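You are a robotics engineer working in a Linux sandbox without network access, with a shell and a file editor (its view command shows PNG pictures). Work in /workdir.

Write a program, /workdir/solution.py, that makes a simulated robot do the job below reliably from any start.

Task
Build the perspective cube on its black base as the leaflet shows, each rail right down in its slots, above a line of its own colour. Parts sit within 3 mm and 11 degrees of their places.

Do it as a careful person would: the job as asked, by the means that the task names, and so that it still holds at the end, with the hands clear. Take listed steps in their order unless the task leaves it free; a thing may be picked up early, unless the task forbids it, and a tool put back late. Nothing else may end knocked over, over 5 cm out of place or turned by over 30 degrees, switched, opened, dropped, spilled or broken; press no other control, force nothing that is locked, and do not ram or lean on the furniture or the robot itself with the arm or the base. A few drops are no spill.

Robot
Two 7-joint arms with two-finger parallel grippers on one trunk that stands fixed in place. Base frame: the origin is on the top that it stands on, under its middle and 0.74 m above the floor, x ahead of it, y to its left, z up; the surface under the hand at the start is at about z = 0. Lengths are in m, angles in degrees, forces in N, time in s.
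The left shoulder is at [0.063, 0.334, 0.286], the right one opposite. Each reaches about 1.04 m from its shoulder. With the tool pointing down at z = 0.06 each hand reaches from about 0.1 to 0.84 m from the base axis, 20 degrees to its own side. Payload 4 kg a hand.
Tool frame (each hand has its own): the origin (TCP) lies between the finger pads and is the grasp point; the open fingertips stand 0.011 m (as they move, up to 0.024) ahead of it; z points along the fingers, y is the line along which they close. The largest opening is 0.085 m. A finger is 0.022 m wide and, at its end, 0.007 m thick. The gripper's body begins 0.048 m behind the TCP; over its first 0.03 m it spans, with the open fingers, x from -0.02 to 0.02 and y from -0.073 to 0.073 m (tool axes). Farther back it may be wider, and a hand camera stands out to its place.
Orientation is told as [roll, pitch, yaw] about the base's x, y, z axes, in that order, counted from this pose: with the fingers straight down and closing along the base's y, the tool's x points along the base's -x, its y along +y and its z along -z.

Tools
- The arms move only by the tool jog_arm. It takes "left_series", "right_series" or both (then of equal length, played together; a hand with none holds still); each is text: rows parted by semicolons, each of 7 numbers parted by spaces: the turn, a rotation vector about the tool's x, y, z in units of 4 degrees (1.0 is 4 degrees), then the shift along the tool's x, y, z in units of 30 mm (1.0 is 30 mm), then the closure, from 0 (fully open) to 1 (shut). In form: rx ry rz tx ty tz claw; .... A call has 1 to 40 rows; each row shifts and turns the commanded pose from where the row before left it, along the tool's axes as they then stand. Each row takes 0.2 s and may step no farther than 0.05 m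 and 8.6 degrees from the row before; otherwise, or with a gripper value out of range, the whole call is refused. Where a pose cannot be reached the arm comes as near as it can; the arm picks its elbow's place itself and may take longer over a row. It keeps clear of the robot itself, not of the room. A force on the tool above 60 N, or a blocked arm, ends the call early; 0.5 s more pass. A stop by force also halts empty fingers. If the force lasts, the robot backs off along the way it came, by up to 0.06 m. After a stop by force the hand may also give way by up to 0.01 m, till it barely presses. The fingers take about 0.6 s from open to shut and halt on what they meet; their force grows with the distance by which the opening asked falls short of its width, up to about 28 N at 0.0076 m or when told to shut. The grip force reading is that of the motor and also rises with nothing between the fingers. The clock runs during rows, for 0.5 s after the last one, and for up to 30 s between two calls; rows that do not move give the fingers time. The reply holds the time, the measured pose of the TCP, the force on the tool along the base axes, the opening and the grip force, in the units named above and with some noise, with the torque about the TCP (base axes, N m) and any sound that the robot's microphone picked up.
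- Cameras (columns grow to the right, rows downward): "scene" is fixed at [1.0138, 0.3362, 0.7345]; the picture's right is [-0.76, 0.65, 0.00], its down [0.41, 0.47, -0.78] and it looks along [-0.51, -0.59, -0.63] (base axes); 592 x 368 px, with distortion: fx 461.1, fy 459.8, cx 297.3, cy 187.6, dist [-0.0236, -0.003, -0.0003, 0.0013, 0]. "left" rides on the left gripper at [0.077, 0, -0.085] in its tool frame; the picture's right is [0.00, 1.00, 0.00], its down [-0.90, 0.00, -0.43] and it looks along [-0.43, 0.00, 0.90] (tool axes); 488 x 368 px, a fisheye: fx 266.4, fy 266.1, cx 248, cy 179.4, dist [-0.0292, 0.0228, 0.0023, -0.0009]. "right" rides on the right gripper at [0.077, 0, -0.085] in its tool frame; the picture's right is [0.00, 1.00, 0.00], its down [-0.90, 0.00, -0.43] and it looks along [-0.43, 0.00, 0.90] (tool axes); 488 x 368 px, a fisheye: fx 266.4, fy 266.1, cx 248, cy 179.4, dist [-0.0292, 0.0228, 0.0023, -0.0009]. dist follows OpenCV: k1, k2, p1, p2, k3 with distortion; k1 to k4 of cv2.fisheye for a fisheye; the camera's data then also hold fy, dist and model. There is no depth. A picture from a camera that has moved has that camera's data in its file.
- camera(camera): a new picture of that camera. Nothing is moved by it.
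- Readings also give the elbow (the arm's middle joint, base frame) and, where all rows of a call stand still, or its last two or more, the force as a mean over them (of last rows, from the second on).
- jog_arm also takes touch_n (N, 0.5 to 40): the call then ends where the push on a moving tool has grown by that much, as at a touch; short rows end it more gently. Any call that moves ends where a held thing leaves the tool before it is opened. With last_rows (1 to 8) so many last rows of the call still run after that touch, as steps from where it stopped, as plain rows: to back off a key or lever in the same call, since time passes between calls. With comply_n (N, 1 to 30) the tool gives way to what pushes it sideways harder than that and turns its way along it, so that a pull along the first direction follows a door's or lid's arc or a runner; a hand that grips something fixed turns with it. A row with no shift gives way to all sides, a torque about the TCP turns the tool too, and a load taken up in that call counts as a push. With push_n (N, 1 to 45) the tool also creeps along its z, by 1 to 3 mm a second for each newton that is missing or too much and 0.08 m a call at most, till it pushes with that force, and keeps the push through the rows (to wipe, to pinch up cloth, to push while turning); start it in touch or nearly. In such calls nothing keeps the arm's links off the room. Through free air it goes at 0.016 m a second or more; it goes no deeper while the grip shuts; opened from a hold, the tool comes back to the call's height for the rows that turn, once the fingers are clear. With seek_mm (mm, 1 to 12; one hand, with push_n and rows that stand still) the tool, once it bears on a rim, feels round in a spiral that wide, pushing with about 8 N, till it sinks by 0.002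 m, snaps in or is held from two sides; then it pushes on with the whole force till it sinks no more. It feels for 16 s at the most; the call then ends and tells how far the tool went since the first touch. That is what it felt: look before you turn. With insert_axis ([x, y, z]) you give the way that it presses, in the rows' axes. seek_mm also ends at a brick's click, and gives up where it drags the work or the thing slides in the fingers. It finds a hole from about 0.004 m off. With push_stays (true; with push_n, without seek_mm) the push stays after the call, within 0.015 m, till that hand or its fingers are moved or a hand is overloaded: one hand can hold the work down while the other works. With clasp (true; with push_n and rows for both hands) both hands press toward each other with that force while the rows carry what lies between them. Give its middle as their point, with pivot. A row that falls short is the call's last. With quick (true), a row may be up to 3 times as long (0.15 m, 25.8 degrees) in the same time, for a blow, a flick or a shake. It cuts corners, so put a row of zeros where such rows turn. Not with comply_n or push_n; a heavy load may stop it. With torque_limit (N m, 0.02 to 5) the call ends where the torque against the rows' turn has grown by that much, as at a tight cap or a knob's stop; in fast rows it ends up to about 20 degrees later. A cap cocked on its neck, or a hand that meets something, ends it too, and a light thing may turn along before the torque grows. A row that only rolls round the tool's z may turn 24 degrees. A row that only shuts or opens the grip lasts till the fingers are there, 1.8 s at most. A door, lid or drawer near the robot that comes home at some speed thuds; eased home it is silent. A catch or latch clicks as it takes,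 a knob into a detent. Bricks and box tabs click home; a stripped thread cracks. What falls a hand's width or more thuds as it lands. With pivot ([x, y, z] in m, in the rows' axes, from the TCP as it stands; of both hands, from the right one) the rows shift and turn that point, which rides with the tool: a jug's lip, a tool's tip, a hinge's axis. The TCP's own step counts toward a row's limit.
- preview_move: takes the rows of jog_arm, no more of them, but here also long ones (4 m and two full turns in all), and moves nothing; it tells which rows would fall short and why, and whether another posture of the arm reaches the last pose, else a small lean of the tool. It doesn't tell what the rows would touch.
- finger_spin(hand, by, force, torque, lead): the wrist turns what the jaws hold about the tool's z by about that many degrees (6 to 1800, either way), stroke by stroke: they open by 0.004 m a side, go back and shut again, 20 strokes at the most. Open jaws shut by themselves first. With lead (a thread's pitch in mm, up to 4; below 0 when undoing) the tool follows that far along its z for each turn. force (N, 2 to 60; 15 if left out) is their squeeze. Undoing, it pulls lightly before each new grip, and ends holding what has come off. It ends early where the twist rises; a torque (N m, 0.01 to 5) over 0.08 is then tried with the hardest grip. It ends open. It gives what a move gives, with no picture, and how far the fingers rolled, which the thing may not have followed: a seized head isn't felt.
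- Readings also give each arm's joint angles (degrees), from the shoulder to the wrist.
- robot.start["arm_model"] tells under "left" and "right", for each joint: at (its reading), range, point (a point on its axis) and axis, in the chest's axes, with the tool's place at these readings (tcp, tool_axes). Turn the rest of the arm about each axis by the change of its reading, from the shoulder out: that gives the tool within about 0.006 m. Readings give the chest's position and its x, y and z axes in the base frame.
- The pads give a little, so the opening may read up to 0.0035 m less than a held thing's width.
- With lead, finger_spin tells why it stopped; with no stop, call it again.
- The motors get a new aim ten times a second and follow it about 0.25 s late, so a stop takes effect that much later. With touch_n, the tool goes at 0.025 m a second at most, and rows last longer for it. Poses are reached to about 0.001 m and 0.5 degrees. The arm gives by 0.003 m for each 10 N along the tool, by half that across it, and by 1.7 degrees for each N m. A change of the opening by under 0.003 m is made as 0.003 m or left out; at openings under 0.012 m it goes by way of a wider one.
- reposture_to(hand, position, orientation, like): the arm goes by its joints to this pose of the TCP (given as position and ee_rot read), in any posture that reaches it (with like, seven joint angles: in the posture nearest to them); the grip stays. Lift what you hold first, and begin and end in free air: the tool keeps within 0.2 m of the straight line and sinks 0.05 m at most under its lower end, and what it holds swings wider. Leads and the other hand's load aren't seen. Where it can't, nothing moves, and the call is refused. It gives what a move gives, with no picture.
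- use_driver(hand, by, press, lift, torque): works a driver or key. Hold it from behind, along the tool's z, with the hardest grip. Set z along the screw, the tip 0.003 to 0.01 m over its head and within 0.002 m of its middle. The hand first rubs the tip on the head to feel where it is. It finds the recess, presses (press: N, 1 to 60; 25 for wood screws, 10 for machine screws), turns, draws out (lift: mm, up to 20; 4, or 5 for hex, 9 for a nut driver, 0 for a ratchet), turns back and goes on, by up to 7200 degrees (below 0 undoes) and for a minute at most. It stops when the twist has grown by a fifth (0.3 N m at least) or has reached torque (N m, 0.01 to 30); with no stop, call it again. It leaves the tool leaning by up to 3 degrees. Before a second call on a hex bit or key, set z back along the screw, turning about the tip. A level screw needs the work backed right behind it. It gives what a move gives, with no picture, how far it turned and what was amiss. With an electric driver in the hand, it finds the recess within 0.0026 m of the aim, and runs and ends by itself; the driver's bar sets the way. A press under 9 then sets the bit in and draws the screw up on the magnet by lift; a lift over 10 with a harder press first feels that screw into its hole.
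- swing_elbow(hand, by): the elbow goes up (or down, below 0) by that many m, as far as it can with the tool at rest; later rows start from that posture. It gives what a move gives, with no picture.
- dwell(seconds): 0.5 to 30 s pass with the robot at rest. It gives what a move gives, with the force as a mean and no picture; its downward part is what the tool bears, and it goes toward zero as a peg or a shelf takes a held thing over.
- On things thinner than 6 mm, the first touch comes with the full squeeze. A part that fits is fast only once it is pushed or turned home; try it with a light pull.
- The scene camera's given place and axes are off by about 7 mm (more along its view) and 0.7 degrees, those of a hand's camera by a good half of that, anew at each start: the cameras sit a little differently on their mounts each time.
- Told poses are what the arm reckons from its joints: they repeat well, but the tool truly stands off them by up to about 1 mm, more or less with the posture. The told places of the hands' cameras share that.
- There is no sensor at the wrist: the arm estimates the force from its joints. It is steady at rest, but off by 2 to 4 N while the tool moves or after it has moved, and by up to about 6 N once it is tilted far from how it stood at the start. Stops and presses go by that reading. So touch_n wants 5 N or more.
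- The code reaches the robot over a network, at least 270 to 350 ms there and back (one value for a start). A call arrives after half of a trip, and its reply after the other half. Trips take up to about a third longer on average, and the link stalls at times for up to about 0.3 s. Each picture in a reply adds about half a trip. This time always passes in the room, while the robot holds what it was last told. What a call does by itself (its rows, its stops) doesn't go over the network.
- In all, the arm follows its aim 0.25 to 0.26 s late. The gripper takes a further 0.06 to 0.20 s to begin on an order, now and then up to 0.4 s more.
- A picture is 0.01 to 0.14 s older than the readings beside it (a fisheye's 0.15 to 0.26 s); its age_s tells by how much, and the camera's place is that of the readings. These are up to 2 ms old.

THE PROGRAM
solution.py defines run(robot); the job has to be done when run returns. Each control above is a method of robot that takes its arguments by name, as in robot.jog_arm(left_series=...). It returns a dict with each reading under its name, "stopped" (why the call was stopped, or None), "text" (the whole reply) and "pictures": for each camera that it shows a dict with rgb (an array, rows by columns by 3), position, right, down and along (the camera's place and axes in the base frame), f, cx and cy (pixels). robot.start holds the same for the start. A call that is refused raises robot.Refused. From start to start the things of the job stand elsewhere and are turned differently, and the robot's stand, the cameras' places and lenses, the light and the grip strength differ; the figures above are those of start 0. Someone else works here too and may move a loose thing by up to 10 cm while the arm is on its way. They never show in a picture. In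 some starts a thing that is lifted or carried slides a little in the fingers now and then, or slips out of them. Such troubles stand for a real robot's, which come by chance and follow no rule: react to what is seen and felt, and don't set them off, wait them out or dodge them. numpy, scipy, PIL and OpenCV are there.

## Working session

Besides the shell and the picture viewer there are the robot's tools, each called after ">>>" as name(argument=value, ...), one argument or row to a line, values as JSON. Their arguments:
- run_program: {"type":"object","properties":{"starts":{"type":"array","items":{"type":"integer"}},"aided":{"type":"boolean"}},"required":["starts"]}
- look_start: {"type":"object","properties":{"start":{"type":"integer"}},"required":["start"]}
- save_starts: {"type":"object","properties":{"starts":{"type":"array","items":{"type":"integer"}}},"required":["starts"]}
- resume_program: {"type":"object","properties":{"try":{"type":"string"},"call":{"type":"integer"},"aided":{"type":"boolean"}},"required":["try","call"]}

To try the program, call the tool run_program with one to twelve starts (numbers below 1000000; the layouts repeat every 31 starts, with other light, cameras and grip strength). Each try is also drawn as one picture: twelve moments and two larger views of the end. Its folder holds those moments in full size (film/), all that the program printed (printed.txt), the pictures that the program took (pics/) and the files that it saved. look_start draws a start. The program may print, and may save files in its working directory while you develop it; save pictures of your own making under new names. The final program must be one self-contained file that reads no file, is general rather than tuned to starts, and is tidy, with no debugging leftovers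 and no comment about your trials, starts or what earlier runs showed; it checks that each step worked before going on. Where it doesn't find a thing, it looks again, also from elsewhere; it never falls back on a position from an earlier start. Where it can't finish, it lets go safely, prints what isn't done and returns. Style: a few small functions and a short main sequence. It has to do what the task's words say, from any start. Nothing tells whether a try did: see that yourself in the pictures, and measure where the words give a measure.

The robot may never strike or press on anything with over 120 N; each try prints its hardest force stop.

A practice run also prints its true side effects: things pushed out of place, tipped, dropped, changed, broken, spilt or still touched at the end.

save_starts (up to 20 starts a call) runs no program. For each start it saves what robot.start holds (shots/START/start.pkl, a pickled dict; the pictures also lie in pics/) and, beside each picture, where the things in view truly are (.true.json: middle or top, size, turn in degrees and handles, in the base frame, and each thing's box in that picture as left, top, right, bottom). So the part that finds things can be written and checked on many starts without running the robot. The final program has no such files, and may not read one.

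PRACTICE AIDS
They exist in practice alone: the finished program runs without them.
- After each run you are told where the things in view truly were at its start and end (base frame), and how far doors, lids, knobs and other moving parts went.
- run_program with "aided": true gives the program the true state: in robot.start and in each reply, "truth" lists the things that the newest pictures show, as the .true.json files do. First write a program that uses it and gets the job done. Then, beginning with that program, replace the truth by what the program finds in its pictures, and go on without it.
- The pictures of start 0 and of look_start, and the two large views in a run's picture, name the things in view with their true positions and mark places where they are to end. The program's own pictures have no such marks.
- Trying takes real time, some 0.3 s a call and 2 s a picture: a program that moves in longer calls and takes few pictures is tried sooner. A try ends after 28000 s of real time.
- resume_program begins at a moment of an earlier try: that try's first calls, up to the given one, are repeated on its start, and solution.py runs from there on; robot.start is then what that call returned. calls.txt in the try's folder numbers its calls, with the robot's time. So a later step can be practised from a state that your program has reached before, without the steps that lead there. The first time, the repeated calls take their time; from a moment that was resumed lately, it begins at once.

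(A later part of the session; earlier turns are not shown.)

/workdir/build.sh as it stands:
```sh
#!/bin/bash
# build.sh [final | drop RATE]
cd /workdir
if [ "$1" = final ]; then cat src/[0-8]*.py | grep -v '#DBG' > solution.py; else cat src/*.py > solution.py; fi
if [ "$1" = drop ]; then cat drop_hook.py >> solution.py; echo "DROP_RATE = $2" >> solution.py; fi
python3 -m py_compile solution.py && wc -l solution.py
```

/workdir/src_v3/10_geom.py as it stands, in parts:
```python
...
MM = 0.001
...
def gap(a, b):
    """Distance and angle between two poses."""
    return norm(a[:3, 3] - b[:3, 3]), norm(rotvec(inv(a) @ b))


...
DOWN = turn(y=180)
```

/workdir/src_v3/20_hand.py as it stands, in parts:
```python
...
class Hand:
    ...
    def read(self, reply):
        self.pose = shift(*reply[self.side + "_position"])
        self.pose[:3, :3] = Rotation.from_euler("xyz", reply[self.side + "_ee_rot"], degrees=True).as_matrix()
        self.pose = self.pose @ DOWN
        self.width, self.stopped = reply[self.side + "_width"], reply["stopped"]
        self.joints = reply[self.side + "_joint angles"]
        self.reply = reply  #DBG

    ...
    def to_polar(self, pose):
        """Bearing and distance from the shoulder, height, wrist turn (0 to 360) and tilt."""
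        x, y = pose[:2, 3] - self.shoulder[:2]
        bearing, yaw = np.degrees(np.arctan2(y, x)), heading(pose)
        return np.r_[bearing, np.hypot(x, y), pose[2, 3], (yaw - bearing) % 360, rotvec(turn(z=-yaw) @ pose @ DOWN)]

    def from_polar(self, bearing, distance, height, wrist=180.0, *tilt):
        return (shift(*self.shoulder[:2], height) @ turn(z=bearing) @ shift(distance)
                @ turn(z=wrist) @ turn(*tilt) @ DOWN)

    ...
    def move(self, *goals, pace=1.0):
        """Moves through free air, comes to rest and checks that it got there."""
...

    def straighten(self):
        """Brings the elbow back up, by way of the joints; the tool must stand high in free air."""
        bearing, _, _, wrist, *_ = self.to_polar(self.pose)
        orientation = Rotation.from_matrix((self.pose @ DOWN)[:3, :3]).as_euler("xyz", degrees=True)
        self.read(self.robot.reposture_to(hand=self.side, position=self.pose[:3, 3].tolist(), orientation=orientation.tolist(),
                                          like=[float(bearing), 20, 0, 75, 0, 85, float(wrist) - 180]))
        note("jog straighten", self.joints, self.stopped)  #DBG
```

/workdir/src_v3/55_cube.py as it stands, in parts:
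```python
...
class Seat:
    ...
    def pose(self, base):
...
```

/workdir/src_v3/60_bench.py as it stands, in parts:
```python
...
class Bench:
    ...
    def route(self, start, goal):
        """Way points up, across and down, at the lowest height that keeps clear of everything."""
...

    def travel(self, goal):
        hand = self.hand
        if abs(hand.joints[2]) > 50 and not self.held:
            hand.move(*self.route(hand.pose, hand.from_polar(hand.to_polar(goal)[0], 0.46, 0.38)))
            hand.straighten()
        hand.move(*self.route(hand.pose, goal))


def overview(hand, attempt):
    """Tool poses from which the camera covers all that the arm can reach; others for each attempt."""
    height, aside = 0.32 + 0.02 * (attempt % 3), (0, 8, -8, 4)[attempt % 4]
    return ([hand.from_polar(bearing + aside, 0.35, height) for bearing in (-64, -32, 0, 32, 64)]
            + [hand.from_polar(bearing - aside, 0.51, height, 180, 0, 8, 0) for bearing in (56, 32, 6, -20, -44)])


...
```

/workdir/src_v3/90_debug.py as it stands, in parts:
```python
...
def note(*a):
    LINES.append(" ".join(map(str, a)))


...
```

```bash
cd /workdir && sed -n '168,333p' runs/014_start7/notes.txt | grep "^again\|^found block\|^found green\|====" | cut -c1-250; for r in 9 20; do grep -B12 -A1 "SETBACK" runs/014_start$r/notes.txt | grep -v "^look" | cut -c1-200 | tail -32; done; grep -n reposture runs/014_start7/calls.txt; grep -B1 reposture runs/014_start7/calls.txt
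```

```text
again block 0.73/0.5 block 0.71/0.6 blue 0.71/0.6 blue 0.64/0.4 blue 0.76/0.5 blue 0.65/0.5 red 0.74/1.4 red 0.68/1.4 red 0.74/0.5 red 0.70/0.5 green 0.36/2.7 green 0.70/0.3 green 0.82/0.1 green 0.64/0.9 block 0.65/0.5 block 0.71/0.1 block 0.67/0.8 b
found green [335.3 -81.3  17.1] yaw 91.9 tilt 0.0 q0.70 TRUTH err [ 0.3  0.7 -0.9] yaw -0.1 tilt 0
found green [280.  -81.5  16.7] yaw 88.9 tilt 0.0 q0.82 TRUTH err [-0.   0.5 -1.3] yaw -0.1 tilt 0
found green [445.5 -81.4  17.3] yaw 91.0 tilt 0.0 q0.64 TRUTH err [ 0.5  0.6 -0.7] yaw -0.0 tilt 0
found block [ 468.5 -698.6   28.5] yaw 92.5 tilt 0.0 q0.65 TRUTH err [ 0.5  0.4 -0.5] yaw 0.5 tilt 0
found block [340.2  63.8  28. ] yaw -107.7 tilt 0.0 q0.71 TRUTH err [ 0.2  0.8 -1. ] yaw -0.7 tilt 0
found block [ 201.6 -696.2   29.4] yaw 146.0 tilt 0.0 q0.67 TRUTH err [0.6 0.8 0.4] yaw -0.0 tilt 0
found block [ 407.2 -659.4   28.4] yaw 2.7 tilt 0.0 q0.70 TRUTH err [ 0.2  0.6 -0.6] yaw 0.7 tilt 0
found block [275.3  48.9  28.1] yaw -175.6 tilt 0.0 q0.70 TRUTH err [ 0.3  0.9 -0.9] yaw -0.6 tilt 0
found green [383.9 -81.1  16.5] yaw 91.3 tilt 4.2 q0.63 TRUTH err [-0.1  0.9 -1.5] yaw 0.3 tilt 0
found block [414.7 -77.1  36.5] yaw -89.3 tilt 56.9 q0.61 TRUTH err [ 0.7  0.9 -0.5] yaw -0.3 tilt 55
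===== bottom block 3
===== bottom block 4
===== bottom green rail 1
===== bottom green rail 2
again block 0.63/0.8 block 0.67/0.6 block 0.68/1.1 block 0.72/0.4 green 0.69/0.9 blue 0.73/0.3 blue 0.71/0.6 blue 0.66/0.5 blue 0.75/0.5 red 0.72/1.2 red 0.77/0.1 red 0.68/0.4 red 0.75/0.4 green 0.68/0.4 block 0.66/0.3 block 0.70/0.1 block 0.71/0.3 g
found green [445.4 -81.4  16.9] yaw 91.0 tilt 0.0 q0.68 TRUTH err [ 0.4  0.6 -1.1] yaw -0.0 tilt 0
found block [ 468.5 -698.7   28.8] yaw 92.1 tilt 0.0 q0.66 TRUTH err [ 0.5  0.3 -0.2] yaw 0.1 tilt 0
found block [ 407.2 -659.6   28.4] yaw 2.5 tilt 0.0 q0.70 TRUTH err [ 0.2  0.4 -0.6] yaw -0.5 tilt 0
found block [275.3  48.6  27.8] yaw -175.0 tilt 0.0 q0.71 TRUTH err [ 0.3  0.6 -1.2] yaw 0.0 tilt 0
found green [384.2 -81.3  17.5] yaw 91.2 tilt 0.0 q0.77 TRUTH err [ 0.2  0.7 -0.5] yaw 0.2 tilt 0
found block [414.4 -77.1  36.3] yaw -89.0 tilt 55.5 q0.73 TRUTH err [ 0.4  0.9 -0.7] yaw -0.0 tilt 55
found green [280.2 -83.1  16.6] yaw 88.1 tilt 4.2 q0.66 TRUTH err [ 0.2  0.9 -1.4] yaw 0.1 tilt 0
===== bottom green rail 2
===== top block 3
chose block [352.3  62.3  28.5] yaw 89.0 tilt 0.0 q0.80 cost 1.1 pitch -0 yaw -90 tips [ 0.  0. -1.]
jog 23 {} off [-0.28  0.64  0.83] [-0.1   0.   -0.14] w 50.6 F [-0.2, 2.1, 0.1] J [ 58  36   7  94  -5  50 -50] None
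pick block [352.3  62.3  28.5] yaw 89.0 tilt 0.1 q0.82 was block [352.3  62.3  28.5] yaw 89.0 tilt 0.0 q0.80 TRUTH err [ 0.3 -0.7 -0.5] yaw 0.0 tilt 0
jog 4 {} off [0.17 0.79 0.24] [-0.04 -0.09 -0.05] w 50.6 F [0.3, 1.9, 1.1] J [ 58  37   7  94  -6  49 -49] None
jog 18 {'touch_n': 8} off [ 0.26 -0.67  0.74] [-0.04 -0.09 -0.05] w 50.6 F [0.0, 2.0, 1.1] J [ 58  42   7  97  -8  41 -48] None
jog 3 {} off [-0.  -0.1 -0.3] [0. 0. 0.] w 40.0 F [0.1, 2.2, 1.0] J [ 58  42   7  97  -7  41 -48] None
jog 6 {} off [-0.  -0.1 -0.2] [0. 0. 0.] w 40.0 F [-2.1, 1.0, -1.4] J [ 58  39   8  95  -7  46 -48] None
HEARD heard: thud
HEARD stopped in row 14 (right hand): the held thing left the tool; the commanded pose is now the measured one
jog 22 {} off [126.04 -16.33   0.05] [ 0.01  0.37 34.74] w 3.8 F [0.5, 1.8, -0.1] J [26 20  1 87  0 72 30] stopped in row 14 (right hand): the held thing left the tool; the commanded pose is now the m
SETBACK the arm did not get there (stopped in row 14 (right hand): the held thing left the tool; the commanded pose is now the measured one)
jog 3 {} off [-0.21  0.09 -0.1 ] [-0.1  0.2  0.1] w 85.1 F [0.5, 0.0, -0.1] J [ -8   7   9  82  -1  91 122] None
placed red [ 476.8 -314.8   46.7] yaw -90.0 tilt 0.3 q0.82 moved [0.39 0.97 1.2 ] TRUTH err [ 0.8  1.2 -0.3] yaw -0.0 tilt 0
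===== bottom red rail 2
chose red [ 490.5 -551.3   17.2] yaw 88.0 tilt 0.0 q0.73 cost 3.4 pitch -0 yaw 90 tips [-0.  0. -6.]
jog 30 {} off [-0.37  0.68  0.69] [0.3  0.2  0.07] w 27.9 F [0.3, 0.0, -0.5] J [-38  39 -16  95  13  49 104] None
pick red [ 490.1 -552.7   16.2] yaw 87.9 tilt 0.1 q0.73 was red [ 490.5 -551.3   17.2] yaw 88.0 tilt 0.0 q0.73 TRUTH err [ 0.1 -0.7 -1.8] yaw -0.1 tilt 0
jog 4 {} off [0.14 0.92 0.27] [-0.1  -0.   -0.53] w 27.5 F [0.7, -0.6, 0.0] J [-38  39 -16  96  14  47 104] None
jog 18 {'touch_n': 8} off [-0.36 -1.46 -0.23] [ 0.1  -0.4  -0.03] w 27.5 F [1.7, 1.0, -0.2] J [-36  44 -14  98  16  39 101] None
jog 3 {} off [-0.67  0.83  0.  ] [ 0. -0. -0.] w 0.0 F [1.8, 0.3, 0.2] J [-36  45 -14  98  16  39 101] None
jog 3 {} off [-0.  0.  0.] [ 0. -0. -0.] w 27.9 F [1.9, 0.4, 0.3] J [-36  45 -14  98  16  39 101] None
jog 5 {} off [ 0.5   0.   -0.23] [-0.2  -0.1  -0.03] w 27.9 F [-0.7, 0.1, 0.3] J [-37  39 -15  96  13  47 104] None
SETBACK the fingers did not get hold of the red part
jog 3 {} off [-0.26 -0.1   0.  ] [-0.   0.2  0.1] w 85.1 F [0.9, -0.7, -1.1] J [-18   7  -2  82   0  91 121] None
--
===== post 2
chose blue [ 295.5 -586.4   92.5] yaw -0.6 tilt 0.0 q0.84 cost 0.8 pitch -0 yaw 90 tips [ 0. -0. 29.]
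jog 20 {} off [0.72 0.05 0.78] [-0.3 -0.   0.1] w 27.5 F [0.5, 0.1, 0.2] J [ -16   14   40  113  -11   57 -120] None
pick blue [ 295.6 -587.1   91.7] yaw -0.3 tilt 0.2 q0.81 was blue [ 295.5 -586.4   92.5] yaw -0.6 tilt 0.0 q0.84 
jog 4 {} off [-0.19  0.21  0.09] [-0.14  0.04 -0.07] w 27.5 F [0.4, 0.0, 0.5] J [ -16   15   39  114  -11   55 -119] None
jog 18 {'touch_n': 8} off [-0.25  0.04  0.19] [-0.14  0.04 -0.17] w 27.5 F [0.6, 0.5, 0.3] J [ -20   21   37  119  -18   45 -113] None
jog 3 {} off [-0.  -0.1 -0.2] [ 0.1 -0.  -0. ] w 18.0 F [0.5, 0.3, 0.6] J [ -19   21   37  119  -18   45 -113] None
jog 6 {} off [ 1.   0.4 -0.2] [-0.1  0.   0. ] w 18.0 F [1.0, 0.6, -0.6] J [ -17   17   39  116  -14   52 -117] None
jog 3 {} off [-0.11  0.09  0.1 ] [-0.   0.   0.1] w 59.6 F [0.4, -0.9, -0.1] J [ -13   13   39  111   -9   59 -119] None
jog 3 {} off [0. 0. 0.] [ 0.  0. -0.] w 0.0 F [0.5, -1.0, -0.3] J [ -13   13   39  111   -9   59 -119] None
DROPPED post 2 row 0 at [ 0.29 -0.59  0.22]
SETBACK practice drop
jog 3 {} off [-0.26 -0.1   0.  ] [-0.   0.2  0.1] w 85.1 F [1.3, -1.0, -0.9] J [-18   7  -2  82   0  91 121] None
186:186 456.4 s reposture_to
261:261 623.8 s reposture_to
185 452.9 s jog_arm
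186 456.4 s reposture_to
--
260 621.9 s jog_arm
261 623.8 s reposture_to
```

```bash
cd /workdir && python3 - <<'E'
p='src/20_hand.py'; s=open(p).read()
old=s[s.index('    def straighten'):]
new='''    def swing(self, pose):
        """Goes by the joints to a pose high in free air, and arrives with the elbow upright."""
        bearing, _, _, wrist, *_ = self.to_polar(pose).tolist()
        orientation = Rotation.from_matrix((pose @ DOWN)[:3, :3]).as_euler("xyz", degrees=True)
        try:
            self.read(self.robot.reposture_to(hand=self.side, position=pose[:3, 3].tolist(), orientation=orientation.tolist(),
                                              like=[bearing, 10, 0, 85, 0, 85, wrist - 180]))
        except self.robot.Refused:
            note("SWING REFUSED")  #DBG
            self.read(self.robot.swing_elbow(hand=self.side, by=0.3))
        note("jog swing J", np.round(self.joints).astype(int), "off %.1f" % (gap(self.pose, pose)[0] / MM), self.stopped)  #DBG
'''
s=s.replace(old,new); open(p,'w').write(s)

p='src/60_bench.py'; s=open(p).read()
old=s[s.index('    def travel'):s.index('def overview')]
new='''    def travel(self, goal):
        """Goes to a pose. The empty hand swings round high up, which keeps the elbow from drifting."""
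        hand = self.hand
        if not self.held:
            here, there = (hand.to_polar(pose)[:4] * (1, 0, 0, 1) + (0, 0.33, 0.36, 0) for pose in (hand.pose, goal))
            hand.move(*self.route(hand.pose, hand.from_polar(*here)))
            for stage in np.linspace(here, there, 2 + int(abs(here[0] - there[0]) / 70))[int(abs(hand.joints[2]) < 60):]:
                hand.swing(hand.from_polar(*stage))
        hand.move(*self.route(hand.pose, goal))


'''
s=s.replace(old,new); open(p,'w').write(s)
E
./build.sh && python3 resume.py 014_start7 300 && sed -n '283,310p' runs/014_start7/calls.txt
```

```text
1202 solution.py
283 675.7 s camera
284 677.9 s jog_arm
285 679.7 s jog_arm
286 681.8 s jog_arm
287 683.5 s jog_arm
288 685.5 s jog_arm
289 685.9 s camera
290 692.2 s jog_arm
291 693.6 s jog_arm
292 695.4 s jog_arm
293 700.3 s jog_arm
294 701.3 s jog_arm
295 702.7 s jog_arm
296 704.0 s jog_arm
297 705.0 s jog_arm
298 706.6 s jog_arm
299 707.9 s jog_arm
300 708.9 s jog_arm
301 710.3 s jog_arm
302 711.7 s jog_arm
303 712.7 s jog_arm
304 714.2 s jog_arm
305 715.4 s jog_arm
306 716.5 s jog_arm
307 717.9 s jog_arm
308 719.1 s jog_arm
309 720.1 s jog_arm
310 721.6 s jog_arm
```

```bash
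cd /workdir && ./build.sh && python3 resume.py 014_start7 292
```

```text
1202 solution.py
```

>>> resume_program(
  try="014_start7",
  call=292,
  aided=true,
)

```text
start 7: the program ran to its end; ended at 2024 s after 699 calls; force stops 0; side effects: none; picture: runs/015_start7/film.png
truly, at the start (base frame, m): corner block middle [0.468, -0.699, 0.029], turned 92.0 degrees; corner block middle [0.407, -0.66, 0.029], turned 2.0 degrees; corner block middle [0.275, -0.682, 0.029], turned 93.0 degrees; corner block middle [0.201, -0.697, 0.029], turned 146.0 degrees; corner block middle [0.435, 0.048, 0.029], turned -2.0 degrees; corner block middle [0.34, 0.063, 0.029], turned -107.0 degrees; corner block middle [0.275, 0.048, 0.029], turned -175.0 degrees; corner block middle [0.175, 0.06, 0.029], turned 134.0 degrees; red rail middle [0.445, -0.552, 0.018], turned -89.0 degrees; red rail middle [0.39, -0.552, 0.018], turned -92.0 degrees; red rail middle [0.335, -0.552, 0.018], turned -88.0 degrees; red rail middle [0.242, -0.547, 0.018], turned 96.0 degrees; green rail middle [0.445, -0.082, 0.018], turned -89.0 degrees; green rail middle [0.39, -0.082, 0.018], turned -92.0 degrees; green rail middle [0.335, -0.082, 0.018], turned -88.0 degrees; green rail middle [0.28, -0.082, 0.018], turned -91.0 degrees
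truly, at the end (base frame, m): corner block middle [0.207, -0.401, 0.217], turned 0.0 degrees; corner block middle [0.376, -0.401, 0.217], turned 90.0 degrees; corner block middle [0.376, -0.401, 0.047], turned 90.0 degrees; corner block middle [0.206, -0.231, 0.047], turned -90.0 degrees; corner block middle [0.206, -0.23, 0.217], turned -90.0 degrees; corner block middle [0.376, -0.231, 0.047], turned -180.0 degrees; corner block middle [0.377, -0.231, 0.217], turned 180.0 degrees; corner block middle [0.206, -0.401, 0.047], turned 0.0 degrees; red rail middle [0.376, -0.315, 0.047], turned 90.0 degrees; red rail middle [0.377, -0.315, 0.217], turned -90.0 degrees; red rail middle [0.206, -0.316, 0.047], turned 90.0 degrees; red rail middle [0.207, -0.315, 0.217], turned -89.0 degrees; green rail middle [0.292, -0.23, 0.217], turned 0.0 degrees; green rail middle [0.292, -0.401, 0.217], turned 0.0 degrees; green rail middle [0.291, -0.401, 0.047], turned 180.0 degrees; green rail middle [0.291, -0.231, 0.047], turned 0.0 degrees
Setback: the fingers did not get hold of the red part
Setback: the blue part cannot be reached
Setback: the blue part cannot be reached
Setback: the blue part cannot be reached
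Setback: the blue part cannot be reached
Setback: the blue part cannot be reached
Setback: the blue part cannot be reached
Setback: the red part cannot be reached
Setback: the red part cannot be reached
Setback: the red part cannot be reached
Setback: the red part cannot be reached
Setback: the red part cannot be reached
Setback: the red part cannot be reached
Setback: the red part cannot be reached
Setback: the red part cannot be reached
Setback: the red part cannot be reached
Setback: the red part cannot be reached
Setback: the red part cannot be reached
Setback: the red part cannot be reached
Not done: bottom red rail 1, bottom red rail 2, post 1, top red rail 2
```

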